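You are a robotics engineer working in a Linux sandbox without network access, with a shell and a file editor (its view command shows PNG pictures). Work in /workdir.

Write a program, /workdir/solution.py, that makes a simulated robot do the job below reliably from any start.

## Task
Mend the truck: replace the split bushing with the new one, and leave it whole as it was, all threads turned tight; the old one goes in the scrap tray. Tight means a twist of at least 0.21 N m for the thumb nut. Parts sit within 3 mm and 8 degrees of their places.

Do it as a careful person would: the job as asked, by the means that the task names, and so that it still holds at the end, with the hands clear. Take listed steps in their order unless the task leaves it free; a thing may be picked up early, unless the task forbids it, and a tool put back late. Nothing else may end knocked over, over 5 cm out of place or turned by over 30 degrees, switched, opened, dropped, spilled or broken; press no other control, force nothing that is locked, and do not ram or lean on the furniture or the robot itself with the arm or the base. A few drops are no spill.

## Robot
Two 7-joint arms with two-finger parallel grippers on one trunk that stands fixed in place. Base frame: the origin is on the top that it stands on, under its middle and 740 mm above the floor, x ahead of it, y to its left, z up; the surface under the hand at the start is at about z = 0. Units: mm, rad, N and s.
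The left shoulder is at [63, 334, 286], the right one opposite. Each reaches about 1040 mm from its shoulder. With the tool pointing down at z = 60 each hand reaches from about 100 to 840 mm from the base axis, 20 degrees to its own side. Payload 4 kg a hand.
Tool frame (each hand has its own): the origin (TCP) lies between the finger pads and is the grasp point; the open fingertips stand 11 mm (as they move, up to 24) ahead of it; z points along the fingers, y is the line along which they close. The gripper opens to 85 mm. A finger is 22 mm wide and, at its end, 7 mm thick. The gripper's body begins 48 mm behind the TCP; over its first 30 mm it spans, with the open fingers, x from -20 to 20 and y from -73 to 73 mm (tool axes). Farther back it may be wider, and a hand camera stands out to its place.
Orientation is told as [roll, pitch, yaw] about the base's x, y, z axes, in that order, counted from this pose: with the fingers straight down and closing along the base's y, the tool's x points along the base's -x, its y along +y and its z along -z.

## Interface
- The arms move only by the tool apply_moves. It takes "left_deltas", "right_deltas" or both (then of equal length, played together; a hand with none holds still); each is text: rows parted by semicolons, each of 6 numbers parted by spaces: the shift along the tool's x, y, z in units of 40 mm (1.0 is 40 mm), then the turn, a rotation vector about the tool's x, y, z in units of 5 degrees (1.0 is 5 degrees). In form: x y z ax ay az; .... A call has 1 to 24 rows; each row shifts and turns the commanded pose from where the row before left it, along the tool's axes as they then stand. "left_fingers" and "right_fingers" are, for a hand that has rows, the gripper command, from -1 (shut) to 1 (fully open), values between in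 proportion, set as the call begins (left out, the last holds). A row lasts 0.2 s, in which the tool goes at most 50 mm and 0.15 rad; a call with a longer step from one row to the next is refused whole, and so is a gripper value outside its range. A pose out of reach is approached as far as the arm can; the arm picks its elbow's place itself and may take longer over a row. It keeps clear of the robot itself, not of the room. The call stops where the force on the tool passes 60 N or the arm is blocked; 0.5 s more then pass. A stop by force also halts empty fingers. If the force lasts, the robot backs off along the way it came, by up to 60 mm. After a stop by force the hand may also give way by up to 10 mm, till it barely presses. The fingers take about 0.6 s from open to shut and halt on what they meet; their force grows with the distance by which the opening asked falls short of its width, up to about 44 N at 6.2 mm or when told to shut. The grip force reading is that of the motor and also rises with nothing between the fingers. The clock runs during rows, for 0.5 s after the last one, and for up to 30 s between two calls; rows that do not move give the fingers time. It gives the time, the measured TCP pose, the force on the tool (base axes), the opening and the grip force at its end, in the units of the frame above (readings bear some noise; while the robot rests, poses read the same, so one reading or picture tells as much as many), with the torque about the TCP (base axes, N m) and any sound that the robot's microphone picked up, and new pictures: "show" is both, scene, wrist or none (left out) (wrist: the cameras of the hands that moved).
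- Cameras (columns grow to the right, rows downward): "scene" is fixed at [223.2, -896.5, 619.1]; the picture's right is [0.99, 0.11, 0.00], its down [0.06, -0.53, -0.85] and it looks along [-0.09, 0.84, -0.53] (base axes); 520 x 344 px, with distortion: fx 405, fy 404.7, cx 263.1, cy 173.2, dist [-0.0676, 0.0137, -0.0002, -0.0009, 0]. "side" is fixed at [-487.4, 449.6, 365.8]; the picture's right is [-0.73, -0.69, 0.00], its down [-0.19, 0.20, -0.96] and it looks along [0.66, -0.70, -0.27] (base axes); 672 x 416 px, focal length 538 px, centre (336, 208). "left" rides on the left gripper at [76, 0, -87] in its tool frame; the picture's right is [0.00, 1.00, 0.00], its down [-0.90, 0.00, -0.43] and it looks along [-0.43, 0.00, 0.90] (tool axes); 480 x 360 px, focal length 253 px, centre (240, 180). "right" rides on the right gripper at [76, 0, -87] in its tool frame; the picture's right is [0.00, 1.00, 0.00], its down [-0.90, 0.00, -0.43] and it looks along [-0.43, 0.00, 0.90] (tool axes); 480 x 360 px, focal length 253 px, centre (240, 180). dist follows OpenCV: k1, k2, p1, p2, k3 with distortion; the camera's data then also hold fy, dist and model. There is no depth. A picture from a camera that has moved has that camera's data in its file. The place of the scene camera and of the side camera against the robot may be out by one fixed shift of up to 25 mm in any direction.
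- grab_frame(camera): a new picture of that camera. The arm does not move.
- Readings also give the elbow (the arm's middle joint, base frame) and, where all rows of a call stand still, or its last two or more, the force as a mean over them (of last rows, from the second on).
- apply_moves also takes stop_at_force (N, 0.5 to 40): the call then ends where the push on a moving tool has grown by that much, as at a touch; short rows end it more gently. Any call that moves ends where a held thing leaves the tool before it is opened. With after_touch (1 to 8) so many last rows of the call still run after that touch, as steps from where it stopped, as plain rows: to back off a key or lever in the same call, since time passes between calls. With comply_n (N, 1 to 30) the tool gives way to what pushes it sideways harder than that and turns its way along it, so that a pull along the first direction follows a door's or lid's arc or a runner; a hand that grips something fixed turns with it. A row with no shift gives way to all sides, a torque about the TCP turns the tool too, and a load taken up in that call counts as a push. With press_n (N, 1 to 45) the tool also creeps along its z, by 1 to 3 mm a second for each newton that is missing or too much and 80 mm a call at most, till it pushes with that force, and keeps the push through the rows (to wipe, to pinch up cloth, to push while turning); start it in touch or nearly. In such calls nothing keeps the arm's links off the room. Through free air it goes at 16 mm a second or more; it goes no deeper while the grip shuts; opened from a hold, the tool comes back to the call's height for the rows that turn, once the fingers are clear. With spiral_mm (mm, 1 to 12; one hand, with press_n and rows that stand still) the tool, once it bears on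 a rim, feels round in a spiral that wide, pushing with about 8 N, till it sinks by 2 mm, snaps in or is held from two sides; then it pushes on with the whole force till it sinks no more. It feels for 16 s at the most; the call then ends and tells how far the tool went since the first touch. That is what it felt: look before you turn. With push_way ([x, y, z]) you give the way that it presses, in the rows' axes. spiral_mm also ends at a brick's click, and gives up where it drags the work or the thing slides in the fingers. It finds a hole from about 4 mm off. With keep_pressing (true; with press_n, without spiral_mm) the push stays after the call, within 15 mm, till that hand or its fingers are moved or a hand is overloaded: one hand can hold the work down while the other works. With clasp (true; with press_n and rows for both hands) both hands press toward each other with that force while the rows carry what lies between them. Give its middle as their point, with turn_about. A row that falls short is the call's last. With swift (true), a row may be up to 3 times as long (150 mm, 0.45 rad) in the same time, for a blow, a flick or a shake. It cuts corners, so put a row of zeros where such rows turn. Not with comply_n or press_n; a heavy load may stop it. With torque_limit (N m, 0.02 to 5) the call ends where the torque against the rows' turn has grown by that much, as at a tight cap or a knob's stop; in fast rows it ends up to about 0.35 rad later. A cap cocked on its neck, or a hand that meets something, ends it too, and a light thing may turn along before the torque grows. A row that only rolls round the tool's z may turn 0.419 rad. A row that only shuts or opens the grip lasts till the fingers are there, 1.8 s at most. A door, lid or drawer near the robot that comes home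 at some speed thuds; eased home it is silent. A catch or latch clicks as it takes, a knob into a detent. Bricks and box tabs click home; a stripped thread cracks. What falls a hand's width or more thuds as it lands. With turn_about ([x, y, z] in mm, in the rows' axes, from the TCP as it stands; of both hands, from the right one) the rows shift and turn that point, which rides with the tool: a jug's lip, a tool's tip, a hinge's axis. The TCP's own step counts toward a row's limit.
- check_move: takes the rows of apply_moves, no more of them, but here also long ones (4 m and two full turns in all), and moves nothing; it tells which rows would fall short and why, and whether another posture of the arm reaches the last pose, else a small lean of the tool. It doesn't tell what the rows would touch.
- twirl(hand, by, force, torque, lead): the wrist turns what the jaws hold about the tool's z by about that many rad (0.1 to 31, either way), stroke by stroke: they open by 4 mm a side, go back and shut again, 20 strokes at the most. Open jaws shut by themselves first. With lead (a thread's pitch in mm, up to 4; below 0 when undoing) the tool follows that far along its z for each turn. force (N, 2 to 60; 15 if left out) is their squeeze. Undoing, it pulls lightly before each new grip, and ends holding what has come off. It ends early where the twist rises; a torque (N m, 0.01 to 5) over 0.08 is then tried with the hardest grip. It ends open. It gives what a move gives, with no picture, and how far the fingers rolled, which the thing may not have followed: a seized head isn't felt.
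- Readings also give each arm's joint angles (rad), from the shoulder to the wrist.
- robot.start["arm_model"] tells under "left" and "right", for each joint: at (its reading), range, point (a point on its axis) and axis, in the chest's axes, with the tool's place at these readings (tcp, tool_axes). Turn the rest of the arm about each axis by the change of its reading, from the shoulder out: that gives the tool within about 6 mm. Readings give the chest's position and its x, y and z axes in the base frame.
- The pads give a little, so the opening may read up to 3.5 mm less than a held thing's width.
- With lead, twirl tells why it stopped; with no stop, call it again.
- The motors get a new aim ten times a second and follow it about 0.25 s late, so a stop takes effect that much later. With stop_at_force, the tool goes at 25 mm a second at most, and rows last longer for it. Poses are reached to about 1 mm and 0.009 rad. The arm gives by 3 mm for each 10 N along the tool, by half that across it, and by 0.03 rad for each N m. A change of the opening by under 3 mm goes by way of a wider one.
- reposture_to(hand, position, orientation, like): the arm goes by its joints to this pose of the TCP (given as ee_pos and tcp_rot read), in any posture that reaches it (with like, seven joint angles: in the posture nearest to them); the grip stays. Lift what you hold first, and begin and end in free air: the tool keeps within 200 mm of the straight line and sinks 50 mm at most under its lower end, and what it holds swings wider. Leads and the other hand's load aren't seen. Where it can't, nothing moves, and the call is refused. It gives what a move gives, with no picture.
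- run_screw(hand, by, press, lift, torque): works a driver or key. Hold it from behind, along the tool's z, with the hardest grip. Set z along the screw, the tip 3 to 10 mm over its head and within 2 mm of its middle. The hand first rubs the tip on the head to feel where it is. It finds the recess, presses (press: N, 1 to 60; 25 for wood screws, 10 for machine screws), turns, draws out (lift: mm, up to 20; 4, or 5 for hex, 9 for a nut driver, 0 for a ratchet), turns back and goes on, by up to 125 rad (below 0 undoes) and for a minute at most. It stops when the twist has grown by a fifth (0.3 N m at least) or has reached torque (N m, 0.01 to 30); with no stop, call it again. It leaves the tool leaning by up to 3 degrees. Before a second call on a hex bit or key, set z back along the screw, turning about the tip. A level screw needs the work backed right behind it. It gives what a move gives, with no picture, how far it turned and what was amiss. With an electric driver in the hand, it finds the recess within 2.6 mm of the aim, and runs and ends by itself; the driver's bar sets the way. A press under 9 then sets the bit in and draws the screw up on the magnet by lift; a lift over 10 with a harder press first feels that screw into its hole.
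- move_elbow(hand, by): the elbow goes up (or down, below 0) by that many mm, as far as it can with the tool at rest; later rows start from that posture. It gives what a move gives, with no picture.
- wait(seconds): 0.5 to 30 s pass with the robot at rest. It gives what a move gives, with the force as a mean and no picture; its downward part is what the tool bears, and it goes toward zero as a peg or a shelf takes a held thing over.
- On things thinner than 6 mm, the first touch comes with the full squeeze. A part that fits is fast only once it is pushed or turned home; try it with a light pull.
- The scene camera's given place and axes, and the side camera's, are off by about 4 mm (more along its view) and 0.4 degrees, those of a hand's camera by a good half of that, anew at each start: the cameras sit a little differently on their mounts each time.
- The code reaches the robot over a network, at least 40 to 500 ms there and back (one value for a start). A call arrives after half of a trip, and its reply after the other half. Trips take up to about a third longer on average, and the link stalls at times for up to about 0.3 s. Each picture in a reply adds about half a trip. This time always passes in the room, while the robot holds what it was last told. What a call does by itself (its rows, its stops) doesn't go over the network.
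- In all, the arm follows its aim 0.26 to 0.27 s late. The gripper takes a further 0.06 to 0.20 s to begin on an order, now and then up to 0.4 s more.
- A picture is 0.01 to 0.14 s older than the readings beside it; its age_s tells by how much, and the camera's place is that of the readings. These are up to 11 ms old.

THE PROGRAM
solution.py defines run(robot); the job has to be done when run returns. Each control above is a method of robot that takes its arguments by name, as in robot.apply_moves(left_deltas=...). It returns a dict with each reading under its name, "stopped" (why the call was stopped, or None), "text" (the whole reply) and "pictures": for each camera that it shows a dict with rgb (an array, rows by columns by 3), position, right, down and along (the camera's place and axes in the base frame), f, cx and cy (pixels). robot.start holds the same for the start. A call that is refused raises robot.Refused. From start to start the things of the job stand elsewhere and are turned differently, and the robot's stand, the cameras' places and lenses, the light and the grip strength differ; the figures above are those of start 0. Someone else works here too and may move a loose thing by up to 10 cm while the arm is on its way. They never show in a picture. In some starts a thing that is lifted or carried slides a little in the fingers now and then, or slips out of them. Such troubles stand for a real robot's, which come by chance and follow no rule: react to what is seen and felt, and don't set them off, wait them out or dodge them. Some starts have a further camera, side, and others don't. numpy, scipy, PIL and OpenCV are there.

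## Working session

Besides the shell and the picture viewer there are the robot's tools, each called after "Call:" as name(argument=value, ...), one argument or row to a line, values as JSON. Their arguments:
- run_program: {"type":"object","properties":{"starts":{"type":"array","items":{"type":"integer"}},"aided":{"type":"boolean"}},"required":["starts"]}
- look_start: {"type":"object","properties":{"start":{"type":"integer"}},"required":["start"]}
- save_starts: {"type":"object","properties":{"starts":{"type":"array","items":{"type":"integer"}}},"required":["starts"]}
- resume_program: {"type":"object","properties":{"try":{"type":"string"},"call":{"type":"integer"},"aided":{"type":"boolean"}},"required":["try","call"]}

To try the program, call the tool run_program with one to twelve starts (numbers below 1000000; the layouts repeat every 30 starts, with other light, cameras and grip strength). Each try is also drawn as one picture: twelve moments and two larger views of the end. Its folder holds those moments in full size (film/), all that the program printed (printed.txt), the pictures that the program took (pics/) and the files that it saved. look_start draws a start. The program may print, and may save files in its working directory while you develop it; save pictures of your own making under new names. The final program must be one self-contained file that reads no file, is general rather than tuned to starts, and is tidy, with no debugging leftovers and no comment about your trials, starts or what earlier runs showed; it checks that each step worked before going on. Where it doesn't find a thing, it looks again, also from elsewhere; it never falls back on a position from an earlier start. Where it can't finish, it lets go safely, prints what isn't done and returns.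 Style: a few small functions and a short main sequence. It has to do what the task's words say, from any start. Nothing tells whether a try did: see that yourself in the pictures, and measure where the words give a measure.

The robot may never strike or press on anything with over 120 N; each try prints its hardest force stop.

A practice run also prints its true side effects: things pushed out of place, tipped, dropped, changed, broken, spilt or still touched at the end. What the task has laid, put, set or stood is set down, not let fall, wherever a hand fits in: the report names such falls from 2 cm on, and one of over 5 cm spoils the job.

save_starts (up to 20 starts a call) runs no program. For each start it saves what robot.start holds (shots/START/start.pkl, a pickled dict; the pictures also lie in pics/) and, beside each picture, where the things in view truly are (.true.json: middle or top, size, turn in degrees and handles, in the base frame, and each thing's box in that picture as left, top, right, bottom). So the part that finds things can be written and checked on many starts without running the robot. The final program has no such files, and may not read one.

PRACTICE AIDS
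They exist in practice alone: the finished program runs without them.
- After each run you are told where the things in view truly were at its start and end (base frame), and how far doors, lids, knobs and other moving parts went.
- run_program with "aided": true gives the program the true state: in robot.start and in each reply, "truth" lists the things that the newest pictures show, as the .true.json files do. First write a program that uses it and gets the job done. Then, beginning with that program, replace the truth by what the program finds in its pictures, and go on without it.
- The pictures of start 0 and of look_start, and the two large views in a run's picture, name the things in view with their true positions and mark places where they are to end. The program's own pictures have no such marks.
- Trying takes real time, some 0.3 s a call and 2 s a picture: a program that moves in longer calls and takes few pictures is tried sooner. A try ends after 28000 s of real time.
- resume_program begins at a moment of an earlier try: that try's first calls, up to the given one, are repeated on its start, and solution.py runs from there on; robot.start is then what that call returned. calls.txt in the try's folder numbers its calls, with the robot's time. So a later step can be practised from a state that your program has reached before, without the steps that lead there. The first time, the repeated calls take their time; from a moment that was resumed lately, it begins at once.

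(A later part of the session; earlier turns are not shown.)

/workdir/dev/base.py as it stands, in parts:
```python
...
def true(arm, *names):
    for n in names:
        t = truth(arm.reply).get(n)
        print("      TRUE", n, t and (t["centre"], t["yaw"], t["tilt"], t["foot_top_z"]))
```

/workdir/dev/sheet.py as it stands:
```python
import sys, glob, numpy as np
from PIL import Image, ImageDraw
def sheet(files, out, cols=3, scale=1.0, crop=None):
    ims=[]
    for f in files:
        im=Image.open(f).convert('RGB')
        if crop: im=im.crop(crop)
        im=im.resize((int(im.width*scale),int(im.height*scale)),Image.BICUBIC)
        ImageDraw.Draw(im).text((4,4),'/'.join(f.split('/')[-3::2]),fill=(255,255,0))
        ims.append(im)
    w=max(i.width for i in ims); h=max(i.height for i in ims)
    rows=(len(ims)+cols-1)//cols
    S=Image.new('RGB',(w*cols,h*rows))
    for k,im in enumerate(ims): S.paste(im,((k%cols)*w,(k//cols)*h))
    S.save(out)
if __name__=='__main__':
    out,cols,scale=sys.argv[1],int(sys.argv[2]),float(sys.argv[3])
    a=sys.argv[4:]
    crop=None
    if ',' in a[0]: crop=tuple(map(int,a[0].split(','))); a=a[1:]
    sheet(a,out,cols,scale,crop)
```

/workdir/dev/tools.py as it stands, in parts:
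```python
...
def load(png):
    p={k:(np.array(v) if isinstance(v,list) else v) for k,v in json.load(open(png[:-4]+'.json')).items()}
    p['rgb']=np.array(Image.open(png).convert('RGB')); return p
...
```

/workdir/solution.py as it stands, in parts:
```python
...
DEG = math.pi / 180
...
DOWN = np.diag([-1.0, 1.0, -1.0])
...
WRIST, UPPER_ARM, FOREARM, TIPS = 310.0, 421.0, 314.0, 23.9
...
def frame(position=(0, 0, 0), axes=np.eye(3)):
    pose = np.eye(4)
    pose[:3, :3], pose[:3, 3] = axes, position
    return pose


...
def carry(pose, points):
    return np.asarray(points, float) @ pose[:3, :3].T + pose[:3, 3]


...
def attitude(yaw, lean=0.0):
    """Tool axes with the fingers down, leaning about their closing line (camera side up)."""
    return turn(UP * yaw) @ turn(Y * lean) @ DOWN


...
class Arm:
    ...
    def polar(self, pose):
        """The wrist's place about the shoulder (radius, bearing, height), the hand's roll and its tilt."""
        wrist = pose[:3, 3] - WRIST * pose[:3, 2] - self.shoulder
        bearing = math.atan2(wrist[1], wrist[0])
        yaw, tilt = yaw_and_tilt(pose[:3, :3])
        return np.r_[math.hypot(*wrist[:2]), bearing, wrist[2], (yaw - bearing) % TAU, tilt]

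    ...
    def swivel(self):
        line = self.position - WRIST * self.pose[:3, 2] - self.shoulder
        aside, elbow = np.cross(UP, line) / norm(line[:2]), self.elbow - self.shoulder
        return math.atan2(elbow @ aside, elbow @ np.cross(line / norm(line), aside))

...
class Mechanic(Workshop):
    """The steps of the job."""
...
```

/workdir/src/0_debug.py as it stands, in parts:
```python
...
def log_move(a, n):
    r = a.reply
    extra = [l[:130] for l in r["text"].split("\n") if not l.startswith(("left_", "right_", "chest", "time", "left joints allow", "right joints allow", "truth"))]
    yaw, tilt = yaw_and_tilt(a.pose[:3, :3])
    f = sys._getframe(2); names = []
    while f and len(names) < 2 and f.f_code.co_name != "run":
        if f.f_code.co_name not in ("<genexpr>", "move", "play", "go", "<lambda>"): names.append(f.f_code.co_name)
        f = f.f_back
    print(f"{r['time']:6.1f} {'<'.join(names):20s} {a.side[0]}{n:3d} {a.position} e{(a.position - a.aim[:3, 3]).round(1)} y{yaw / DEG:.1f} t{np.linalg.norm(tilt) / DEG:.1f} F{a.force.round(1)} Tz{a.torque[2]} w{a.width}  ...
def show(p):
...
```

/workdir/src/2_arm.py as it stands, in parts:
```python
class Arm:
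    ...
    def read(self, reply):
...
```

```bash
cd /workdir && cat > dev/log.sh <<'EOF'
#!/bin/bash
# short log of a run
cut -c1-220 /workdir/runs/$1/printed.txt | grep -v "stroke\|regrip_nut\|shut_on\|check \[\|travel<\|WARN\|None\|fingers<\|release<" | sed -e 's/..stopped in row \([0-9]*\).*the force on the tool changed.*/touch\1/' -e 's/ Tz[-0-9.]* / /' -e 's/  */ /g'
EOF
chmod +x dev/log.sh; dev/log.sh 016_start53 | grep -v "look new" | sed -n 1,220p
```

```text
== find the truck, the new bushing and the scrap tray
 1.4 survey l 3 [537.6 -75.7 351.7] e[-0.3 1. 1.7] y-0.0 t0.1 F[ 0.7 -0.3 0.2] w85.1 sw10 
 4.2 survey l 9 [233.1 20.4 375.2] e[-1.4 0.4 -1.1] y0.1 t27.9 F[0.4 0. 0.5] w85.1 sw5 
 6.4 survey r 6 [ 283.5 -490.6 376. ] e[ 0.2 -0.7 -0.3] y19.9 t27.7 F[ 0.7 0.2 -0.8] w85.2 sw5 
 find truck: 0.79 [ 342.7 -431.9 0. ] [ 0. 0. 44.9] 
 truck [ 346.3 -431.9 0. ] [ 0. 0. 45.1] 0.8321772 [-0.3 1.56 -5.53] [ 0.1 -0.09 -0.03]
 find new bushing: 0.88 [ 375.4 -545.9 -1.1] [0. 0. 0.] [0.94]
 find new bushing: 0.93 [ 378.7 -547.1 -1. ] [0. 0. 0.] [0.95]
 find new bushing: 1.00 [ 378.7 -546.8 -3. ] [0. 0. 0.] [0.95]
 find new bushing: 0.92 [ 378.6 -546.5 1.6] [0. 0. 0.] [0.93]
 find new bushing: 0.92 [ 379. -547.1 0.3] [0. 0. 0.] [0.95]
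 find scrap tray: 0.52 [ 98.6 -203. 0. ] [ 0. 0. 134.6] 
 find scrap tray: 0.62 [ 99.2 -221.6 0. ] [ 0. 0. 135.6] 
 find scrap tray: 0.37 [ 106.1 -240. 0. ] [ 0. 0. 44.2] 
 find scrap tray: 0.57 [ 106.4 -214.2 0. ] [ 0. 0. 134.8] 
 find scrap tray: 0.47 [ 101.9 -216. 0. ] [ 0. 0. 134.7] 
 chosen of 250, cost 47
== take off the thumb nut
 130.5 feel<unscrew r 5 [ 346.3 -430.4 118.2] e[ 0.1 1.6 -4.9] y-78.9 t0.3 F[ 0.7 -0.1 0.4] w30.0 sw-25 touch4
 146.6 feel<unscrew r 5 [ 346.4 -431. 118.9] e[-0.1 1.1 -5. ] y-79.4 t0.4 F[-1.3 0.5 0.3] w28.8 sw-22 touch3
 161.7 feel<unscrew r 5 [ 346.2 -431.3 123.3] e[ 0.1 0.6 -1.7] y-79.4 t0.4 F[ 0. 0.3 -0.4] w29.8 sw-21 touch5
 175.9 feel<unscrew r 5 [ 346.1 -431.3 124. ] e[ 0. 0.5 -1. ] y-79.4 t0.4 F[ 1.4 6.2 -1.8] w30.1 sw-20 
 177.4 unscrew<take r 4 [ 346. -432.8 139.4] e[-0.1 -1. 0.4] y-79.6 t0.2 F[ 0.5 -0.8 0.1] w30.1 sw-19 
 chosen of 250, cost 47
 grip thumb nut 0.67 [-0.03 0.11 0.91 -0. -0.01 -0. ] slid 0.70 [ 5.74 0.17 -4.46 -0. -0.13 -0. ]
 187.5 feel<set_down r 12 [ 299.8 -200.4 31.3] e[-0.2 -0.4 9.2] y-30.0 t0.3 F[-0.9 -0.7 0.1] w30.1 sw14 touch11
 find thumb nut: 0.90 [ 300. -200.4 2.1] [0. 0. 0.] [0.8]
== take off the thick washer
 chosen of 10, cost 180
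 201.1 pick<take r 3 [ 339.1 -438.7 132.5] e[-0.1 0.3 0.1] y-134.8 t10.1 F[-0.8 -0.2 0.9] w42.1 sw27 
 203.8 feel<pick r 10 [ 344.5 -434.5 98.4] e[ 1.2 0.3 -0.5] y-134.8 t10.1 F[-0.4 0.6 -0.6] w42.1 sw32 
 207.3 pick<take r 7 [ 342.6 -434.3 132. ] e[-1.1 0.4 -0.4] y-134.8 t10.1 F[ 0.7 -0.5 0. ] w26.7 sw31 
 chosen of 250, cost 57
 grip thick washer 0.65 [-1.03 0.1 0.78 -0. -0.01 0. ] slid 0.78 [ 0.52 0.27 -4.46 0. 0.01 -0. ]
 220.0 feel<set_down r 11 [ 561.3 -503.7 25.5] e[ 1.3 -0.6 3.4] y-90.1 t10.2 F[-0.4 0.2 0. ] w26.7 sw58 touch11
 find thick washer: 0.96 [ 561.8 -499.9 1. ] [0. 0. 0.] [0.87]
== take off the cone bushing
 chosen of 18, cost 90
 236.4 pick<take r 3 [ 332.5 -446.5 120.5] e[ 0.2 -0.6 0.1] y-135.0 t19.9 F[0.4 1.1 0. ] w39.4 sw38 
 239.1 feel<pick r 10 [ 342. -438. 88.4] e[ 1.5 -0.3 -0. ] y-135.0 t19.9 F[-0.7 -0.1 0.1] w39.4 sw45 
 242.8 pick<take r 9 [ 341.3 -438. 134.3] e[ 0.3 -0.2 0.3] y-135.0 t19.9 F[-0.4 0.5 0.6] w22.9 sw43 
 chosen of 250, cost 58
 grip cone bushing 0.66 [-1.15 0.21 -1.72 -0. -0.01 -0. ] slid 0.72 [-0.78 0.29 -3.61 0. -0. -0. ]
 258.7 feel<set_down r 12 [ 419.8 -652.5 27. ] e[-0.2 0.3 5.8] y90.1 t20.0 F[-0.4 0.1 0.2] w22.9 sw51 touch11
 find cone bushing: 0.98 [ 419.7 -660.7 -1.7] [0. 0. 0.] [0.95]
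 chosen of 90, cost 73
 find cone bushing: 0.98 [ 418.7 -663.5 -3.2] [0. 0. 0.] [0.94]
 286.5 pick<take r 3 [ 429.5 -643. 59.2] e[-0.6 0.7 -0.2] y-120.0 t19.8 F[ 0.5 -0.9 0.4] w39.7 sw50 
 289.2 feel<pick r 10 [ 424.1 -654.7 27.8] e[-0.2 -0.9 0.4] y-120.0 t19.8 F[-0.2 0.5 0.3] w39.7 sw56 
 292.5 pick<take r 6 [ 425.1 -654.1 52. ] e[ 0.9 -0.1 -0.5] y-119.9 t19.8 F[-0.2 0.5 0. ] w22.6 sw56 
 chosen of 250, cost 57
 grip cone bushing 0.94 [ 2.08 0.46 -1.48 0. 0.02 -0. ] slid 0.97 [ 4.61 0.54 -3.24 0. -0. -0. ]
 302.3 feel<set_down r 12 [ 366.4 -636.8 27.8] e[-0.1 -0.6 6.2] y-150.0 t19.9 F[-1.4 -0.2 0.6] w22.6 sw67 touch11
 find cone bushing: 0.97 [ 357.8 -642.6 -2.9] [0. 0. 0.] [0.94]
no hand gets at the cone bushing
 chosen of 50, cost 386
 find cone bushing: 1.00 [ 359.1 -643. -3.4] [0. 0. 0.] [0.94]
 316.6 pick<take r 3 [ 365.8 -632.6 60.1] e[ 0.5 -0.2 -0. ] y-120.2 t10.1 F[ 0.3 -0.7 0.9] w39.1 sw69 
 319.1 feel<pick r 10 [ 362.9 -635.7 30. ] e[0.6 1.8 3.4] y-120.0 t10.2 F[-0.2 0. -0.2] w39.1 sw86 ['right hand out of reach, approached as far as the arm can: row 9 (row 9: joint 1 at its end (1 is
 321.7 pick<take r 5 [ 367.7 -627.4 87.5] e[0.1 1. 1.8] y-120.0 t10.2 F[-0.4 -0.4 -0.3] w39.1 sw86 
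the fingers have missed the cone bushing
 chosen of 50, cost 391
 find cone bushing: 0.99 [ 360.3 -640.3 -1.6] [0. 0. 0.] [0.94]
 340.2 pick<take r 3 [ 366. -631.9 60.1] e[ 0.9 0. -0. ] y60.2 t10.1 F[-0.3 0. 0. ] w39.1 sw69 
 343.5 feel<pick r 10 [ 363.9 -635.2 27.1] e[1.7 1.9 0.5] y60.1 t10.4 F[ 0. -0.6 0.4] w39.1 sw88 
 345.9 pick<take r 6 [ 364. -635. 27.] e[ 1.3 1.5 -24.8] y60.1 t10.4 F[ 0.2 -0.3 -0.2] w22.7 sw88 ['right hand out of reach, approached as far as the arm can: row 1 (row 1: joint 1 at its end (1 i
 348.0 pick<take r 6 [ 363.6 -636.1 52.3] e[0.9 0.4 0.5] y60.2 t10.0 F[ 0.1 -0.1 0.2] w22.7 sw85 
 chosen of 250, cost 59
 grip cone bushing 0.69 [ 0.33 0.07 -1.17 -0. -0.01 -0. ] slid 0.79 [-0.36 0.16 -1.18 -0. 0.14 -0. ]
 359.5 feel<set_down r 12 [ 460.4 -574.9 27. ] e[ 0.4 -1.7 6.7] y89.8 t10.0 F[-1. -0.1 -0.2] w22.7 sw40 touch11
 find cone bushing: 0.97 [ 459.9 -581.3 -1. ] [0. 0. 0.] [0.94]
== take off the wheel hanger
 chosen of 1, cost 314
 find wheel hanger: 0.77 [ 346.8 -431.7 55.9] [-0.2 3.8 45.7] 
 374.0 pick<take r 4 [ 394.3 -381.7 95.3] e[-0.7 0.5 0.9] y45.7 t16.4 F[-0.1 0.5 -0.6] w35.7 sw22 
 375.1 pick<take r 2 [ 394.5 -381.6 94.1] e[-0.5 0.6 -0.3] y45.7 t16.4 F[ 0.5 -0.4 -1. ] w35.7 sw22 
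 377.9 feel<pick r 10 [ 387.4 -388.5 60.7] e[-1. 0.6 -1. ] y45.7 t16.4 F[-0.1 -0.7 -0.1] w35.7 sw25 
 381.9 pick<take r 10 [ 388.7 -388.9 111.2] e[ 0.6 0. -1.8] y45.7 t16.2 F[-0.8 -0.7 -4.2] w23.7 sw25 
 chosen of 250, cost 56
 grip wheel hanger 0.80 [ 0.15 0.94 -0.86 0. -0.03 -0. ] slid 0.80 [ 0.15 0.94 -0.86 0. -0.03 -0. ]
 395.1 feel<set_down r 13 [ 218.6 -492.3 40.1] e[ 0.2 0.2 10.4] y-149.9 t11.6 F[ 0.1 0.7 -3.9] w23.7 sw35 touch11
 find wheel hanger: 0.84 [ 261.4 -468.6 7.2] [ 0. -25.1 -149.9] 
== scrap the split bushing
 chosen of 81, cost 159
 406.3 pick<take r 3 [ 332. -446. 99.4] e[-0.3 -0.1 0. ] y-134.9 t20.0 F[ 0. 0.1 -0.2] w40.0 sw47 
 409.1 feel<pick r 10 [ 339.9 -437.8 67.7] e[-0.6 -0.1 0.3] y-134.9 t20.0 F[ 0.6 -0.1 -0.8] w40.0 sw53 
 413.5 pick<take r 13 [ 340.7 -438. 133.9] e[ 0.4 -0.3 -0.2] y-134.9 t20.0 F[-0.2 0.9 0. ] w24.7 sw52 
 chosen of 6, cost 83
 find scrap tray: 0.54 [ 102.3 -210.7 0. ] [ 0. 0. 135.3] 
 429.5 scrap<transfer r 4 [ 112. -207.7 68.2] e[ 0.4 -0.4 -0.5] y-159.9 t29.9 F[ 0.7 0.4 -0.3] w24.7 sw-30 
 grip split bushing 0.60 [-0.3 0.51 0.42 -0. -0. -0. ] slid 0.79 [ 3.1 0.3 -5.79 -0. -0.14 -0. ]
 432.6 feel<set_down r 11 [ 112.4 -207.3 38. ] e[ 0.8 -0. 8.5] y-159.9 t29.9 F[-1.2 0.2 0.3] w24.7 sw-28 touch10
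 find split bushing: 0.82 [ 90.4 -216.2 1. ] [0. 0. 0.] [0.95]
== mount the new bushing
 chosen of 88, cost 121
 find new bushing: 0.98 [ 377.9 -547.7 1.3] [0. 0. 0.] [0.91]
 448.0 pick<take r 3 [ 378.2 -545.7 58.4] e[ 0. 1.4 -0.7] y60.1 t0.1 F[-0.1 -1.3 -0.2] w39.8 sw-10 
 449.1 pick<take r 2 [ 377.5 -547.6 58.6] e[-0.7 -0.5 -0.5] y59.6 t0.0 F[-0.5 0.5 -0.7] w39.8 sw-11 
 451.8 feel<pick r 10 [ 377.2 -547.5 24.3] e[-1. -0.4 -0.8] y59.6 t0.0 F[0. 1.3 0.5] w39.8 sw-10 
 455.1 pick<take r 6 [ 377.1 -547.7 48.9] e[-0.8 -0.5 -1. ] y59.6 t0.0 F[-0.4 -0.4 0.5] w24.2 sw-10 
 chosen of 10, cost 651
 grip new bushing 0.90 [-0.03 0.6 -0.51 0. 0.01 -0. ] slid 0.90 [-0.03 0.6 -0.51 0. 0.01 -0. ]
 464.7 thread<mount r 4 [ 346.9 -430.9 122.1] e[-0.7 0.7 -0.3] y165.5 t0.6 F[-1. -0.1 0.4] w24.2 sw-15 
 465.8 thread<mount r 2 [ 347.2 -431.3 122.2] e[-0.4 0.3 -0.2] y165.0 t0.6 F[-0.5 0.5 0.2] w24.2 sw-15 
 468.1 feel<thread r 8 [ 347.7 -431.6 114.5] e[ 0.3 -0.1 0.2] y165.0 t0.6 F[-0.4 -0.5 0.2] w24.2 sw-15 
 473.7 feel<thread r 24 [ 347.7 -431.9 66.3] e[ 0.2 -0.4 -0.4] y165.0 t0.6 F[ 0. -0.4 -0.8] w24.2 sw-15 
 475.1 feel<thread r 3 [ 347.7 -432.1 64.4] e[ 0.1 -0.5 1.8] y165.0 t0.5 F[ 0.1 -0.2 0.9] w24.2 sw-14 touch3
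== mount the wheel hanger
 chosen of 1, cost 159
 find wheel hanger: 0.83 [ 261.6 -468.2 7.5] [ -0.1 -24.2 -149.9] 
 486.8 pick<take r 3 [ 224.5 -488.4 73.7] e[ 0.1 1.5 -0.2] y-150.0 t11.9 F[ 0. -0.7 -0.6] w35.9 sw-12 
 487.9 pick<take r 2 [ 224.6 -489.4 73.8] e[ 0.2 0.5 -0.1] y-150.0 t11.9 F[-0.4 0.3 0.4] w35.9 sw-11 
 490.6 feel<pick r 10 [ 219.3 -493.3 40.1] e[ 0.9 -0. -0.5] y-149.9 t11.6 F[-0.6 -0.7 0.4] w35.9 sw-10 
 493.9 pick<take r 6 [ 218.7 -494.9 65. ] e[ 0. -1.6 -0.5] y-149.9 t11.8 F[ 0.2 0. -4.9] w23.3 sw-11 
 chosen of 1, cost 1441
 grip wheel hanger 0.80 [-1.2 0.01 0.66 0. 0. 0. ] slid 0.80 [-1.2 0.01 0.66 0. 0. 0. ]
 505.2 thread<mount r 4 [ 388.1 -390.3 106.3] e[ 0. -0.4 -0.7] y44.9 t12.5 F[-0.2 0.1 -4.8] w23.3 sw-17 
 506.4 thread<mount r 2 [ 387.6 -390.5 106.4] e[-0.5 -0.6 -0.6] y44.9 t12.3 F[ 0.3 1. -3.3] w23.3 sw-17 
 507.5 thread<mount r 2 [ 388.6 -390.1 107.1] e[ 0.5 -0.2 0.1] y44.9 t12.3 F[ 0. -0.3 -4.3] w23.3 sw-17 
 509.8 feel<thread r 8 [ 388.5 -390.4 99.5] e[ 0.3 -0.5 0.4] y44.9 t12.3 F[-0.4 -0.8 -3.2] w23.3 sw-17 
 514.4 feel<thread r 20 [ 387.1 -390.4 65.5] e[-1.2 -0.3 3.4] y44.9 t12.3 F[-0.2 1.6 -4.1] w23.3 sw-13 touch20
 find wheel hanger: 0.77 [ 346.6 -431.3 55.5] [ 0.2 3.2 44.9] 
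== mount the cone bushing
 chosen of 52, cost 83
 find cone bushing: 0.96 [ 460.8 -581.5 -1.3] [0. 0. 0.] [0.89]
 526.8 pick<take r 3 [ 466.4 -580.5 60.4] e[1. 1. 0.6] y-0.1 t4.9 F[ 0.4 -0.3 -0.2] w39.2 sw-9 
 527.9 pick<take r 2 [ 466.1 -580.5 60.2] e[0.7 1. 0.4] y-0.1 t5.0 F[0.6 0.4 0.7] w39.2 sw-9 
 529.0 pick<take r 2 [ 465.2 -581. 60.3] e[-0.2 0.5 0.5] y-0.1 t4.9 F[ 1.1 -0.7 0.5] w39.2 sw-8 
 531.8 feel<pick r 10 [ 462.6 -581.2 26. ] e[0.2 0.3 0. ] y-0.1 t5.0 F[ 0.1 -0.3 1. ] w39.2 sw-7 
 535.0 pick<take r 6 [ 461.8 -580.9 51.4] e[-0.7 0.5 0.4] y-0.1 t5.0 F[ 0. -0.2 0.1] w22.7 sw-6 
 chosen of 2, cost 636
 grip cone bushing 0.63 [ 0.93 0.65 -1.67 -0. 0.01 0. ] slid 0.67 [ 2.88 0.66 -4.84 -0. 0. 0. ]
 548.4 thread<mount r 4 [ 345.3 -432.3 125.3] e[-0.1 -0.5 -0.1] y-134.8 t4.0 F[ 0.6 -0.2 0.5] w22.7 sw-19 
 550.7 feel<thread r 8 [ 345.1 -432. 118.4] e[-0.3 -0. 1. ] y-134.8 t4.0 F[-0.5 -0.1 -1. ] w22.7 sw-19 
 554.9 feel<thread r 17 [ 345.4 -432.1 87.1] e[ 0.1 -0.1 1.1] y-134.8 t4.0 F[-0.6 -0.7 0.6] w22.7 sw-19 touch17
== mount the thick washer
 chosen of 50, cost 63
 find thick washer: 0.95 [ 561.4 -500.3 0.6] [0. 0. 0.] [0.98]
 566.6 pick<take r 3 [ 561.5 -504.6 59. ] e[-0. 1. -0.1] y-90.0 t4.9 F[ 0.3 0.1 -0.3] w41.5 sw-41 
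 569.3 feel<pick r 10 [ 561.8 -503. 26. ] e[ 0.3 -0.4 0.7] y-90.0 t4.9 F[0.2 1.1 0.7] w41.5 sw-41 
 573.1 pick<take r 6 [ 562.4 -503.1 51.2] e[ 0.8 -0.4 0.7] y-90.0 t4.9 F[-0.2 0. -0.5] w26.6 sw-40 
 chosen of 2, cost 612
 grip thick washer 0.67 [-0.56 0.26 0.09 0. -0.01 -0. ] slid 0.71 [-2.56 0.51 -0.39 0. 0.17 -0. ]
 581.3 thread<mount r 4 [ 344.2 -433.6 123.3] e[ 0.4 0.4 -0.2] y-135.0 t5.4 F[-0.3 0.1 0.1] w26.6 sw-20 
 583.6 feel<thread r 8 [ 344. -433.8 116.4] e[0.1 0.1 1. ] y-135.0 t5.5 F[0.9 2.6 1.5] w26.6 sw-20 
 586.4 feel<thread r 11 [ 344. -433.9 99.9] e[ 0.1 -0. 4. ] y-135.0 t5.4 F[ 0.6 0.6 -0.8] w26.6 sw-21 touch10
== screw on the thumb nut
 chosen of 11, cost 69
 find thumb nut: 0.87 [ 300.9 -201.6 -0.5] [0. 0. 0.] [0.85]
 598.5 pick<take r 3 [ 300.4 -201.6 64.7] e[-0.4 -0.3 -0.2] y-89.9 t0.1 F[ 0.1 1. -0.2] w44.9 sw30 
 601.2 feel<pick r 10 [ 300.1 -200.8 30.3] e[-0.7 0.5 -0.6] y-89.9 t0.1 F[ 0. -0.4 0.6] w44.9 sw28 
 604.8 pick<take r 6 [ 300.3 -201.8 56.4] e[-0.3 -0.6 0.7] y-89.9 t0.2 F[ 0.2 -0.4 -0.5] w28.8 sw30 
 chosen of 1, cost 633
 grip thumb nut 0.75 [ 0.16 0.19 -0.01 -0. -0.01 -0. ] slid 0.85 [ 3.47 0.43 -3.96 0. -0.03 -0. ]
 613.3 thread<screw_on r 4 [ 345.2 -430.4 127.8] e[-0.8 1. -0.2] y-79.4 t0.4 F[ 0.2 0.1 -1.5] w28.8 sw-19 
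 614.4 thread<screw_on r 2 [ 346.6 -430.8 127.7] e[ 0.6 0.6 -0.3] y-79.4 t0.4 F[-0.3 -0.1 -0.1] w28.8 sw-19 
 615.5 thread<screw_on r 2 [ 346.7 -430.8 127.7] e[ 0.7 0.6 -0.3] y-79.9 t0.9 F[ 0.4 0.7 -0.4] w28.8 sw-19 
 617.9 feel<thread r 8 [ 347. -431.2 120.3] e[ 0.8 -0. 0.4] y-79.9 t0.9 F[-0.3 -0.4 -0.2] w28.8 sw-20 
 619.1 feel<thread r 3 [ 346.5 -431.5 118.1] e[ 0.1 -0.3 2. ] y-79.9 t0.9 F[0.7 0.1 0. ] w28.8 sw-20 touch3
== check the finished truck
 inspect thumb nut 0.00 [-0. 0. 0. 0. 0. 0.]
 inspect wheel hanger 0.00 [-0. 0. 0. 0. 0. 0.]
 740.8 withdraw l 2 [535.4 -76.7 347.4] e[-1.8 -0.1 -0.8] y-0.0 t0.2 F[0. 0.4 0.4] w85.1 sw8 
 742.2 withdraw r 3 [ 344.6 -432.1 237.4] e[-0.9 -0.5 -2.6] y13.4 t0.3 F[-0.2 -0.3 0.1] w57.9 sw3 
```

```bash
cd /workdir && awk '/take off the thick washer/,/take off the wheel hanger/' runs/016_start53/printed.txt | grep -v "look new" | cut -c1-250 | sed -e 's/ Tz[-0-9.]* / /' -e 's/  */ /g' -e 's/e\[[^]]*\]//' -e 's/F\[[^]]*\]//' | head -90
```

```text
== take off the thick washer
 check [ 343.3 -434.8 98.9] [180. -10. 45.1] every row is in reach
 chosen of 10, cost 180
 192.8 travel<hover_over r 6 [ 300.6 -199.5 307. ]  y-30.0 t0.3  w43.6 sw-2 
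 196.3 travel<hover_over r 14 [ 334.8 -442.1 308. ]  y-134.9 t10.1  w43.6 sw-7 
 198.3 travel<hover_over r 5 [ 334.1 -442.4 158.8]  y-134.8 t10.1  w43.6 sw25 
 199.8 fingers<hover_over r 1 [ 334.2 -442.3 158.9]  y-134.8 t10.1  w42.1 sw25 
 201.1 pick<take r 3 [ 339.1 -438.7 132.5]  y-134.8 t10.1  w42.1 sw27 
 203.8 feel<pick r 10 [ 344.5 -434.5 98.4]  y-134.8 t10.1  w42.1 sw32 
 205.1 fingers<shut_on r 1 [ 344.3 -434.3 98.6]  y-134.8 t10.1  w26.7 sw32 
 207.3 pick<take r 7 [ 342.6 -434.3 132. ]  y-134.8 t10.1  w26.7 sw31 
 check [ 560. -503.1 25.6] [180. -10. 90.] every row is in reach
 chosen of 250, cost 57
 209.4 travel<park r 5 [ 342. -432.7 281. ]  y-134.8 t10.1  w26.7 sw20 
 212.4 travel<park r 7 [ 560.4 -503.1 282.4]  y-90.0 t9.9  w26.7 sw75 
 213.4 travel<park r 0 [ 560.3 -503.2 282.7]  y-90.1 t9.9  w26.7 sw75 ['right hand out of reach, approached as far as the arm can: row 1']
 215.4 travel<park r 6 [ 558.1 -503.5 60. ]  y-90.1 t10.1  w26.7 sw66 
 216.7 travel<park r 0 [ 558.1 -503.5 59.7]  y-90.1 t10.1  w26.7 sw57 ['right hand out of reach, approached as far as the arm can: row 1']
 grip thick washer 0.65 [-1.03 0.1 0.78 -0. -0.01 0. ] slid 0.78 [ 0.52 0.27 -4.46 0. 0.01 -0. ]
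 220.0 feel<set_down r 11 [ 561.3 -503.7 25.5]  y-90.1 t10.2  w26.7 sw58 ["stopped in row 11 (right hand): the force on the tool changed by as much as was asked; the commanded pose now lies on the ro
 221.2 fingers<release r 1 [ 561.3 -503.7 25.4]  y-90.1 t10.2  w39.4 sw58 
 222.7 release<set_down r 4 [ 561.1 -513.2 83.7]  y-90.1 t10.1  w39.4 sw62 
 find thick washer: 0.96 [ 561.8 -499.9 1. ] [0. 0. 0.] [0.87]
== take off the cone bushing
 check [ 343.3 -434.8 87.6] [180. -10. 45.1] right hand would fall short: row 5 (row 5: joint 1 at its end (1 is at the shoulder); short by 31.0 mm and 0.0 rad; another posture of the arm reaches the last 
 check [ 344.8 -433.3 87. ] [180. -5. 45.1] right hand would fall short: row 5 (row 5: joint 1 at its end (1 is at the shoulder); short by 31.0 mm and 0.0 rad; another posture of the arm reaches the last 
 check [ 343.3 -434.8 87.6] [-180. 10. -134.9] right hand would fall short: row 5 (row 5: joint 1 at its end (1 is at the shoulder); short by 31.0 mm and 0.0 rad; another posture of the arm reaches the last 
 check [ 344.8 -433.3 87. ] [-180. 5. -134.9] right hand would fall short: row 5 (row 5: joint 1 at its end (1 is at the shoulder); short by 31.0 mm and 0.0 rad; another posture of the arm reaches the last 
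 check [ 346.3 -431.9 86.1] [180. 0. 45.1] right hand would fall short: row 5 (row 5: joint 1 at its end (1 is at the shoulder); short by 29.0 mm and 0.0 rad; another posture of the arm reaches the last 
 check [ 346.3 -431.9 86.1] [-180. 0. -134.9] right hand would fall short: row 5 (row 5: joint 1 at its end (1 is at the shoulder); short by 29.0 mm and 0.0 rad; another posture of the arm reaches the last 
 check [ 347.7 -430.4 87. ] [180. 5. 45.1] right hand would fall short: row 5 (row 5: joint 1 at its end (1 is at the shoulder); short by 31.0 mm and 0.0 rad; another posture of the arm reaches the last 
 check [ 347.7 -430.4 87. ] [-180. -5. -134.9] right hand would fall short: row 5 (row 5: joint 1 at its end (1 is at the shoulder); short by 31.0 mm and 0.0 rad; another posture of the arm reaches the last 
 check [ 349.2 -428.9 87.6] [180. 10. 45.1] right hand would fall short: row 5 (row 5: joint 1 at its end (1 is at the shoulder); short by 31.0 mm and 0.0 rad; another posture of the arm reaches the last 
 check [ 349.2 -428.9 87.6] [-180. -10. -134.9] right hand would fall short: row 5 (row 5: joint 1 at its end (1 is at the shoulder); short by 31.0 mm and 0.0 rad; another posture of the arm reaches the last 
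 check [ 340.5 -437.7 88.4] [180. -20. 45.1] every row is in reach
 chosen of 18, cost 90
 227.5 travel<hover_over r 5 [ 560. -513.8 233.8]  y-90.1 t10.1  w39.4 sw76 
 228.5 travel<hover_over r 0 [ 560. -513.6 233.4]  y-90.1 t10.2  w39.4 sw76 ['right hand out of reach, approached as far as the arm can: row 1']
 230.6 travel<hover_over r 7 [ 323.9 -450.6 235. ]  y-135.0 t20.0  w39.4 sw51 
 232.6 travel<hover_over r 0 [ 324.4 -450.5 235.1]  y-135.0 t20.0  w39.4 sw18 ['right hand out of reach, approached as far as the arm can: row 1']
 234.1 travel<hover_over r 4 [ 324.8 -453. 145.8]  y-135.0 t19.9  w39.4 sw33 
 235.1 fingers<hover_over r 1 [ 324.7 -452.9 145.7]  y-135.0 t19.9  w39.4 sw33 
 236.4 pick<take r 3 [ 332.5 -446.5 120.5]  y-135.0 t19.9  w39.4 sw38 
 239.1 feel<pick r 10 [ 342. -438. 88.4]  y-135.0 t19.9  w39.4 sw45 
 240.2 fingers<shut_on r 1 [ 341.5 -437.3 88.4]  y-134.9 t19.9  w22.9 sw45 
 242.8 pick<take r 9 [ 341.3 -438. 134.3]  y-135.0 t19.9  w22.9 sw43 
 check [ 420. -652.8 27.4] [-180. -20. -90.] every row is in reach
 chosen of 250, cost 58
 244.9 travel<park r 5 [ 338.5 -438.2 285.1]  y-135.0 t19.9  w22.9 sw39 
 249.2 travel<park r 18 [ 421.6 -652.7 284.5]  y90.2 t20.2  w22.9 sw96 
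 252.3 travel<park r 0 [ 421.4 -652.9 284.4]  y90.1 t20.0  w22.9 sw30 ['right hand out of reach, approached as far as the arm can: row 1']
 254.3 travel<park r 6 [ 421.8 -652.9 62.4]  y90.1 t20.0  w22.9 sw47 
 255.3 travel<park r 0 [ 422.1 -652.8 62.6]  y90.1 t20.0  w22.9 sw47 ['right hand out of reach, approached as far as the arm can: row 1']
 grip cone bushing 0.66 [-1.15 0.21 -1.72 -0. -0.01 -0. ] slid 0.72 [-0.78 0.29 -3.61 0. -0. -0. ]
 258.7 feel<set_down r 12 [ 419.8 -652.5 27. ]  y90.1 t20.0  w22.9 sw51 ["stopped in row 11 (right hand): the force on the tool changed by as much as was asked; the commanded pose now lies on the row
 259.9 fingers<release r 1 [ 419.7 -652.3 26.9]  y90.1 t20.0  w36.5 sw51 
 261.6 release<set_down r 5 [ 419.6 -632.6 83.9]  y90.1 t20.0  w36.5 sw53 
 find cone bushing: 0.98 [ 419.7 -660.7 -1.7] [0. 0. 0.] [0.95]
 check [ 418.7 -662.5 26. ] [180. -5. 60.] right hand would fall short: row 4, 5, 6, 7, 8, 9 (row 4: joint 1 at its end (1 is at the shoulder); short by 5.0 mm and 0.332 rad; another posture of the arm r
 check [ 420.8 -658.9 26. ] [180. 5. 60.] right hand would fall short: row 5, 6, 7, 8, 9 (row 5: joint 1 at its end (1 is at the shoulder); short by 4.0 mm and 0.157 rad; another posture of the arm reac
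 check [ 419.7 -660.7 25.1] [180. 0. 60.] right hand would fall short: row 4, 5, 6, 7, 8, 9 (row 4: joint 1 at its end (1 is at the shoulder); short by 1.0 mm and 0.052 rad; another posture of the arm r
 check [ 419.7 -658.7 26. ] [180. 5. 90.] right hand would fall short: row 6, 7, 8, 9, 10 (row 6: joint 1 at its end (1 is at the shoulder); short by 5.0 mm and 0.122 rad; another posture of the arm rea
 check [ 421.8 -657.1 26.6] [180. 10. 60.] right hand would fall short: row 8, 9 (row 8: joint 1 at its end (1 is at the shoulder); short by 21.0 mm and 0.0 rad; another posture of the arm reaches the la
 check [ 417.9 -661.8 26. ] [180. -5. 30.] right hand would fall short: row 4, 5, 6, 7, 8, 9 (row 4: joint 1 at its end (1 is at the shoulder); short by 5.0 mm and 0.244 rad; another posture of the arm r
 check [ 419.7 -656.6 26.6] [180. 10. 90.] right hand would fall short: row 7, 8, 9, 10 (row 7: joint 1, 7 at its end (1 is at the shoulder); short by 2.0 mm and 0.052 rad; another posture of the arm rea
 check [ 421.5 -659.7 26. ] [180. 5. 30.] right hand would fall short: row 5, 6, 7, 8, 9 (row 5: joint 1 at its end (1 is at the shoulder); short by 5.0 mm and 0.297 rad; another posture of the arm reac
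 check [ 423.9 -660.7 26.6] [180. 10. -0.] right hand would fall short: row 6, 7, 8, 9, 10, 11, 12 (row 6: joint 1 at its end (1 is at the shoulder); short by 4.0 mm and 0.105 rad; another posture of the
 check [ 421.8 -660.7 26. ] [180. 5. -0.] right hand would fall short: row 5, 6, 7, 8, 9, 10 (row 5: joint 1 at its end (1 is at the shoulder); short by 4.0 mm and 0.14 rad; another posture of the arm r
 check [ 419.7 -660.7 25.1] [180. 0. 30.] right hand would fall short: row 4, 5, 6, 7, 8, 9 (row 4: joint 1 at its end (1 is at the shoulder); short by 2.0 mm and 0.087 rad; another posture of the arm r
 check [ 423.3 -658.7 26.6] [180. 10. 30.] right hand would fall short: row 5, 6, 7, 8, 9 (row 5: joint 1 at its end (1 is at the shoulder); short by 3.0 mm and 0.087 rad; another posture of the arm reac
 check [ 423.9 -660.7 26.6] [180. -10. 180.] right hand would fall short: row 8, 9, 10, 11, 12, 13, 14, 15, 16 (row 8: joint 1 at its end (1 is at the shoulder); short by 3.0 mm and 0.122 rad; another post
 check [ 419.7 -662.8 26. ] [180. -5. 90.] right hand would fall short: row 9, 10, 11, 12, 13, 14, 15, 16, 17, 18 (row 9: joint 1 at its end (1 is at the shoulder); short by 8.0 mm and 0.419 rad; another
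 check [ 419.7 -660.7 25.1] [180. 0. 90.] right hand would fall short: row 9, 10, 11, 12, 13, 14, 15, 16, 17, 18 (row 9: joint 1 at its end (1 is at the shoulder); short by 3.0 mm and 0.14 rad; another 
 check [ 423.3 -662.8 26.6] [180. 10. -30.] right hand would fall short: row 8, 9, 10, 11, 12, 13, 14, 15, 16, 17 (row 8: joint 1 at its end (1 is at the shoulder); short by 4.0 mm and 0.122 rad; another 
 check [ 417.7 -660.7 26. ] [180. -5. -0.] right hand would fall short: row 9, 10, 11, 12, 13, 14, 15, 16, 17, 18 (row 9: joint 1 at its end (1 is at the shoulder); short by 2.0 mm and 0.07 rad; another 
 check [ 419.7 -660.7 25.1] [180. 0. -0.] right hand would fall short: row 9, 10, 11, 12, 13, 14, 15, 16, 17, 18 (row 9: joint 1 at its end (1 is at the shoulder); short by 3.0 mm and 0.14 rad; another 
 check [ 421.5 -661.8 26. ] [180. 5. -30.] right hand would fall short: row 8, 9, 10, 11, 12, 13, 14, 15, 16 (row 8: joint 1 at its end (1 is at the shoulder); short by 9.0 mm and 0.262 rad; another post
 check [ 421.8 -660.7 26. ] [180. -5. 180.] right hand would fall short: row 8, 9, 10, 11, 12, 13, 14, 15, 16 (row 8: joint 1 at its end (1 is at the shoulder); short by 3.0 mm and 0.122 rad; another post
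 check [ 419.7 -660.7 25.1] [180. 0. -30.] right hand would fall short: row 8, 9, 10, 11, 12, 13, 14, 15, 16 (row 8: joint 1 at its end (1 is at the shoulder); short by 5.0 mm and 0.192 rad; another post
 check [ 417.9 -659.7 26. ] [180. -5. -30.] right hand would fall short: row 8, 9, 10, 11, 12, 13, 14, 15, 16 (row 8: joint 1 at its end (1 is at the shoulder); short by 3.0 mm and 0.087 rad; another post
 check [ 423.3 -658.7 26.6] [ 180. -10. -150.] right hand would fall short: row 8, 9, 10, 11, 12, 13, 14 (row 8: joint 1 at its end (1 is at the shoulder); short by 8.0 mm and 0.279 rad; another posture of t
 check [ 416.1 -658.7 26.6] [180. -10. -30.] right hand would fall short: row 9, 10, 11, 12, 13, 14, 15, 16 (row 9: joint 1 at its end (1 is at the shoulder); short by 6.0 mm and 0.209 rad; another posture
 check [ 415.6 -660.7 26.6] [180. -10. -0.] right hand would fall short: row 9, 10, 11, 12, 13, 14, 15, 16, 17, 18 (row 9: joint 1 at its end (1 is at the shoulder); short by 2.0 mm and 0.087 rad; another
 check [ 417.7 -664.3 26.6] [180. -10. 60.] right hand would fall short: row 8, 9, 10, 11, 12, 13, 14, 15, 16, 17 (row 8: joint 1 at its end (1 is at the shoulder); short by 7.0 mm and 0.419 rad; another 
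 check [ 416.1 -662.8 26.6] [180. -10. 30.] right hand would fall short: row 8, 9, 10, 11, 12, 13, 14, 15, 16 (row 8: joint 1 at its end (1 is at the shoulder); short by 6.0 mm and 0.279 rad; another post
 check [ 419.7 -664.9 26.6] [180. -10. 90.] right hand would fall short: row 8, 9, 10, 11, 12, 13, 14, 15, 16, 17, 18 (row 8: joint 1 at its end (1 is at the shoulder); short by 3.0 mm and 0.175 rad; anot
 check [ 421.5 -659.7 26. ] [ 180. -5. -150.] right hand would fall short: row 7, 8, 9, 10, 11, 12, 13, 14 (row 7: joint 1 at its end (1 is at the shoulder); short by 3.0 mm and 0.105 rad; another posture o
 check [ 419.7 -660.7 25.1] [180. 0. 180.] right hand would fall short: row 9, 10, 11, 12, 13, 14, 15, 16, 17, 18 (row 9: joint 1 at its end (1 is at the shoulder); short by 3.0 mm and 0.14 rad; another 
 check [ 421.8 -664.3 26.6] [180. 10. -60.] right hand would fall short: row 8, 9, 10, 11, 12, 13, 14, 15, 16, 17 (row 8: joint 1 at its end (1 is at the shoulder); short by 4.0 mm and 0.07 rad; another p
 check [ 417.9 -661.8 26. ] [ 180. 5. -150.] right hand would fall short: row 8, 9, 10, 11, 12, 13, 14, 15, 16 (row 8: joint 1 at its end (1 is at the shoulder); short by 9.0 mm and 0.262 rad; another post
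```

```bash
cd /workdir && python3 - <<'EOF'
import pickle, json
s=pickle.load(open('shots/23/start.pkl','rb'))
for side in ('left','right'):
    m=s['arm_model'][side]
    print(side, m if not isinstance(m,dict) else '')
    if isinstance(m,dict):
        for k,v in m.items(): print('  ',k,v)
print(open('shots/23/pics/000_scene.true.json').read()[:1500])
EOF
python3 dev/sheet.py viz/s.png 2 0.6 runs/016_start31/bench.png runs/016_start53/bench.png runs/016_start82/bench.png
```

```text
left 
   at [0.70354, 0.54768, -0.02042, 0.85626, 0.01065, 1.73643, 2.42252]
   range [[-3.05433, 3.05433], [-2.19911, 2.19911], [-3.05433, 3.05433], [0.03491, 2.53073], [-3.05433, 3.05433], [-2.04204, 2.04204], [-3.05433, 3.05433]]
   point [[60.0, 330.0, -128.3], [63.5, 334.1, 0.0], [151.1, 268.1, 179.7], [230.5, 192.5, 359.3], [380.9, 52.3, 394.1], [459.4, -16.6, 411.7], [459.4, -17.0, 244.2]]
   axis [[0.0, 0.0, -1.0], [0.6469, 0.7626, 0.0], [0.397, -0.3368, 0.8538], [0.66, 0.7512, -0.0106], [0.7419, -0.6496, 0.1663], [0.6587, 0.7524, -0.0001], [0.001, -0.0011, -1.0]]
   slides [False, False, False, False, False, False, False]
   tcp [459.5, -17.1, 102.2]
   tool_axes [[-1.0, 0.0, -0.001], [0.0, 1.0, -0.0011], [0.001, -0.0011, -1.0]]
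right 
   at [0.06562, 0.13579, 0.62814, 1.62804, -0.08081, 1.40377, -2.57]
   range [[-3.05433, 3.05433], [-2.19911, 2.19911], [-3.05433, 3.05433], [0.03491, 2.53073], [-3.05433, 3.05433], [-2.04204, 2.04204], [-3.05433, 3.05433]]
   point [[60.0, -330.0, -128.3], [60.4, -335.4, 0.0], [89.2, -339.9, 208.5], [121.0, -332.6, 416.4], [297.2, -438.4, 381.3], [385.2, -494.7, 363.7], [385.3, -494.6, 196.3]]
   axis [[0.0, 0.0, 1.0], [-0.0656, 0.9978, 0.0], [-0.1351, -0.0089, -0.9908], [0.5279, 0.8456, -0.0796], [-0.8294, 0.5334, 0.166], [0.5409, 0.8411, 0.0], [-0.0002, 0.0001, 1.0]]
   slides [False, False, False, False, False, False, False]
   tcp [385.4, -494.6, 54.2]
   tool_axes [[-1.0, -0.0001, -0.0002], [-0.0001, 1.0, -0.0001], [0.0002, -0.0001, -1.0]]
{"time_s": 0.0, "things": [{"name": "new bushing", "centre": [379.0, -547.0, 8.0], "size": [25.0, 24.0, 15.0], "yaw": -90.0, "tilt": 0, "foot_top_z": [0.0, 15.0], "box": [242, 259, 256, 275]}, {"name": "wheel hanger", "centre": [363.0, -414.0, 67.0], "size": [222.0, 83.0, 66.0], "yaw": -45.0, "tilt": 0, "foot_top_z": [34.0, 99.0], "box": [250, 150, 314, 250]}, {"name": "cone bushing", "centre": [346.0, -431.0, 67.0], "size": [25.0, 24.0, 12.0], "yaw": -45.0, "tilt": 0, "foot_top_z": [61.0, 73.0], "box": [257, 201, 270, 207]}, {"name": "thick washer", "centre": [346.0, -431.0, 76.0], "size": [27.0, 26.0, 6.0], "yaw": -45.0, "tilt": 0, "foot_top_z": [73.0, 79.0], "box": [256, 197, 270, 203]}, {"name": "thumb nut", "centre": [346.0, -431.0, 87.0], "size": [30.0, 29.0, 16.0], "yaw": -45.0, "tilt": 0, "foot_top_z": [79.0, 95.0], "box": [255, 185, 271, 199]}, {"name": "split bushing", "centre": [346.0, -431.0, 48.0], "size": [25.0, 24.0, 15.0], "yaw": -45.0, "tilt": 0, "foot_top_z": [40.0, 55.0], "box": [257, 209, 269, 214]}, {"name":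 "truck scrap", "top": [99.0, -212.0, 4.0], "size": [104.0, 84.0], "yaw": -45.0}, {"name": "leaflet", "centre": [600.0, -295.0, 133.0], "size": [420.0, 193.0, 265.0], "yaw": -33.0, "tilt": 0, "foot_top_z": [0.0, 265.0], "box": [307, 58, 529, 325]}, {"name": "sun stick", "centre": [332.0, 35.0, 9.0], "size": [74.0, 34.0, 18.0], "yaw": -134.0, "tilt": 0, "foot_top_z": [0.0, 18.0], "box": [325, 96, 352, 111]}, {"name": "peg board", "centre": [608.0, -665.
```

```bash
cd /workdir && grep "find truck" runs/016_start36/printed.txt; ls runs/016_start36/pics | grep png; python3 dev/sheet.py viz/s2.png 3 0.9 $(ls runs/016_start36/pics/*.png | grep -v "^.*000_"); head -5 runs/016_start36/calls.txt | cut -c1-300
```

```text
       find truck: 0.00 None 
       find truck: 0.47 [ 283.  -349.8    0. ] [ 0.  0. 52.] 
000_left.png
000_right.png
000_scene.png
000_side.png
002_left.png
004_right.png
010_right.png
014_right.png
017_right.png
021_right.png
1 2.0 s apply_moves
2 2.1 s grab_frame
3 4.0 s apply_moves
4 4.0 s grab_frame
5 6.3 s apply_moves
```

View /workdir/viz/s2.png

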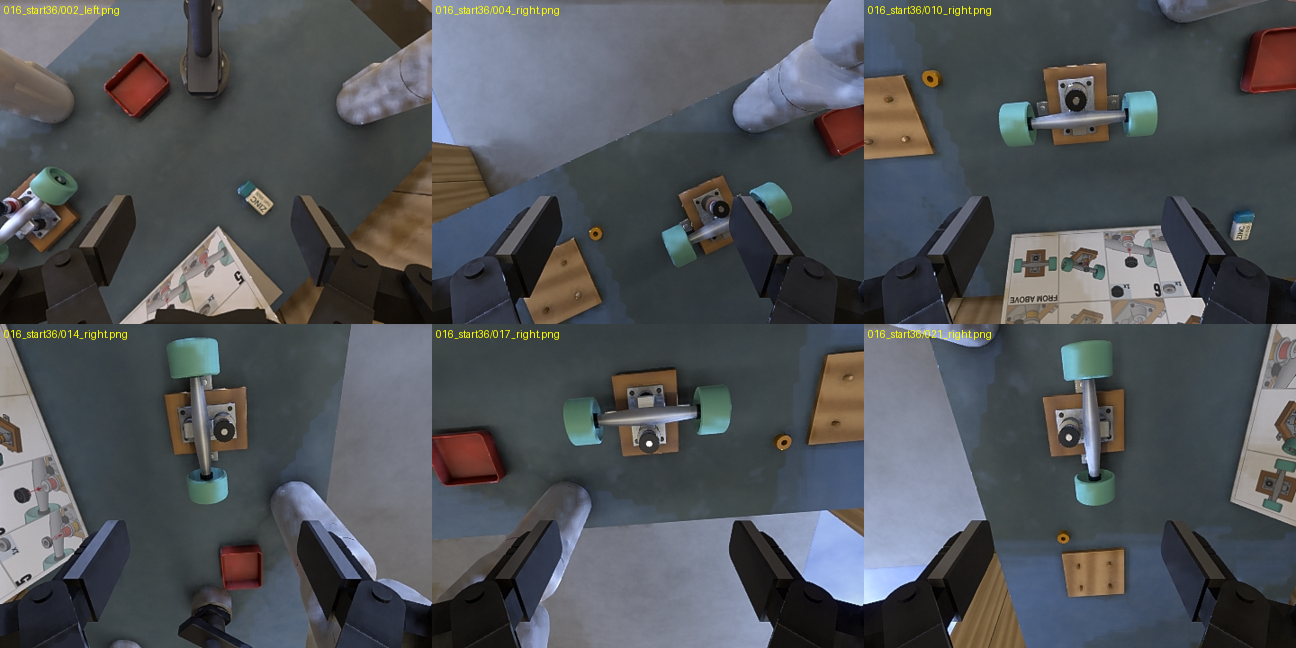

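View /workdir/viz/s.png

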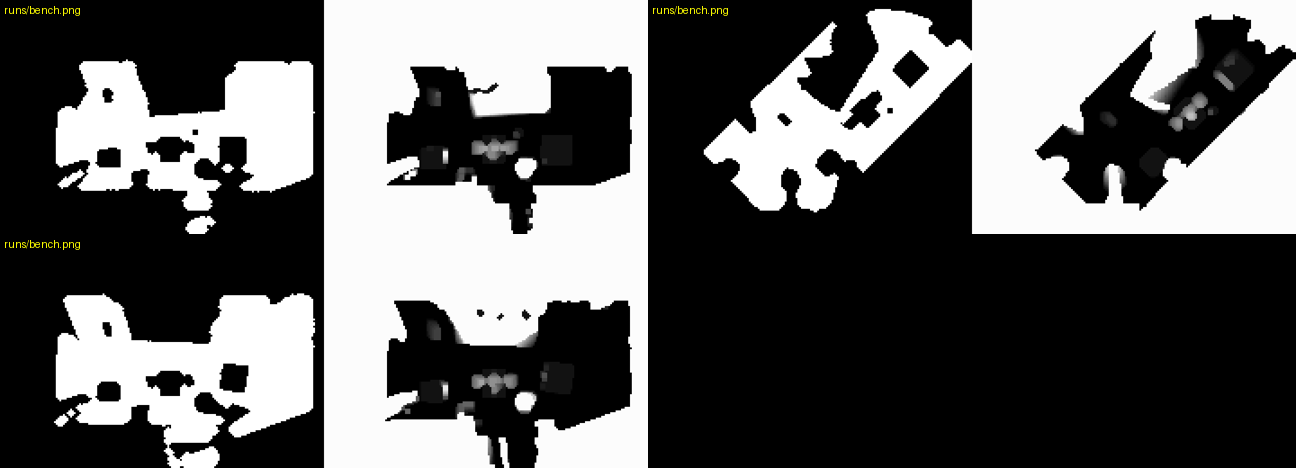

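```bash
cd /workdir && python3 - <<'EOF'
import re
p='src/0_debug.py'; s=open(p).read()
s=s.replace('''sw{a.swivel() / DEG:.0f}", extra or "")''','''sw{a.swivel() / DEG:.0f} j{[round(x / DEG) for x in a.joints]}", in_hand(a), extra or "")''')
s+='''def in_hand(a):
    for t in a.reply.get("truth", []):
        if a.load and t["name"] == a.load.name:
            return f"H{carry(inv(a.pose), t['centre']).round(1)}t{t['tilt']}"
    return ""
'''
open(p,'w').write(s)
EOF
cat > dev/x1.py <<'EOF'


def ideal(arm):
    radius, bearing, height, roll = arm.polar(arm.aim)[:4]
    bend = math.acos((radius**2 + height**2 - UPPER_ARM**2 - FOREARM**2) / (2 * UPPER_ARM * FOREARM))
    lean = math.atan2(radius, height) - math.atan2(FOREARM * math.sin(bend), UPPER_ARM + FOREARM * math.cos(bend))
    mirror = -1 if arm.side == "left" else 1
    return np.array([mirror * bearing, lean, 0, bend, 0, math.pi - lean - bend, mirror * (roll - math.pi)])

def repost(arm):
    like = ideal(arm)
    print("like", (like / DEG).round())
    try:
        arm.read(arm.robot.reposture_to(hand=arm.side, position=list(arm.aim[:3, 3]), orientation=list(Rotation.from_matrix(arm.aim[:3, :3] @ DOWN).as_euler("xyz")), like=list(like)))
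        print(arm.reply["text"][-300:])
    except arm.robot.Refused as e:
        print("refused", e)
    log_move(arm, 0)

def run(robot):
    job = Mechanic(robot)
    arm = job.arms[1]
    arm.raise_elbow = lambda: None
    def go(p, yaw, lean=0):
        arm.go(frame(p, attitude(yaw * DEG, lean * DEG)))
    repost(arm)
    go((346, -431, 325), 30)
    go((346, -431, 325), 200)
    go((346, -431, 325), 300)
    repost(arm)
    go((346, -431, 160), 300)
    go((346, -431, 160), 60)
    go((346, -431, 230), 60)
    repost(arm)
    go((300, -200, 230), -30+120)
    go((300, -200, 130), -30+120)
    go((300, -200, 300), -30+120)
    go((335, -442, 300), -135, 10)
    go((335, -442, 160), -135, 10)
    go((335, -442, 280), -135, 10)
    go((560, -503, 280), -90, 10)
    repost(arm)
    go((420, -652, 280), 90, 20)
    repost(arm)
    go((420, -652, 160), 90, 20)
    go((120, -200, 200), 200, 30)
    repost(arm)
    arm.aim = frame((560, -503, 200), attitude(90 * DEG))
    repost(arm)
    arm.aim = frame((276, -361, 200), attitude(250 * DEG))
    repost(arm)
    go((276, -361, 150), 250)
EOF
cat src/*.py dev/x1.py > solution.py
```

```text
(no output)
```

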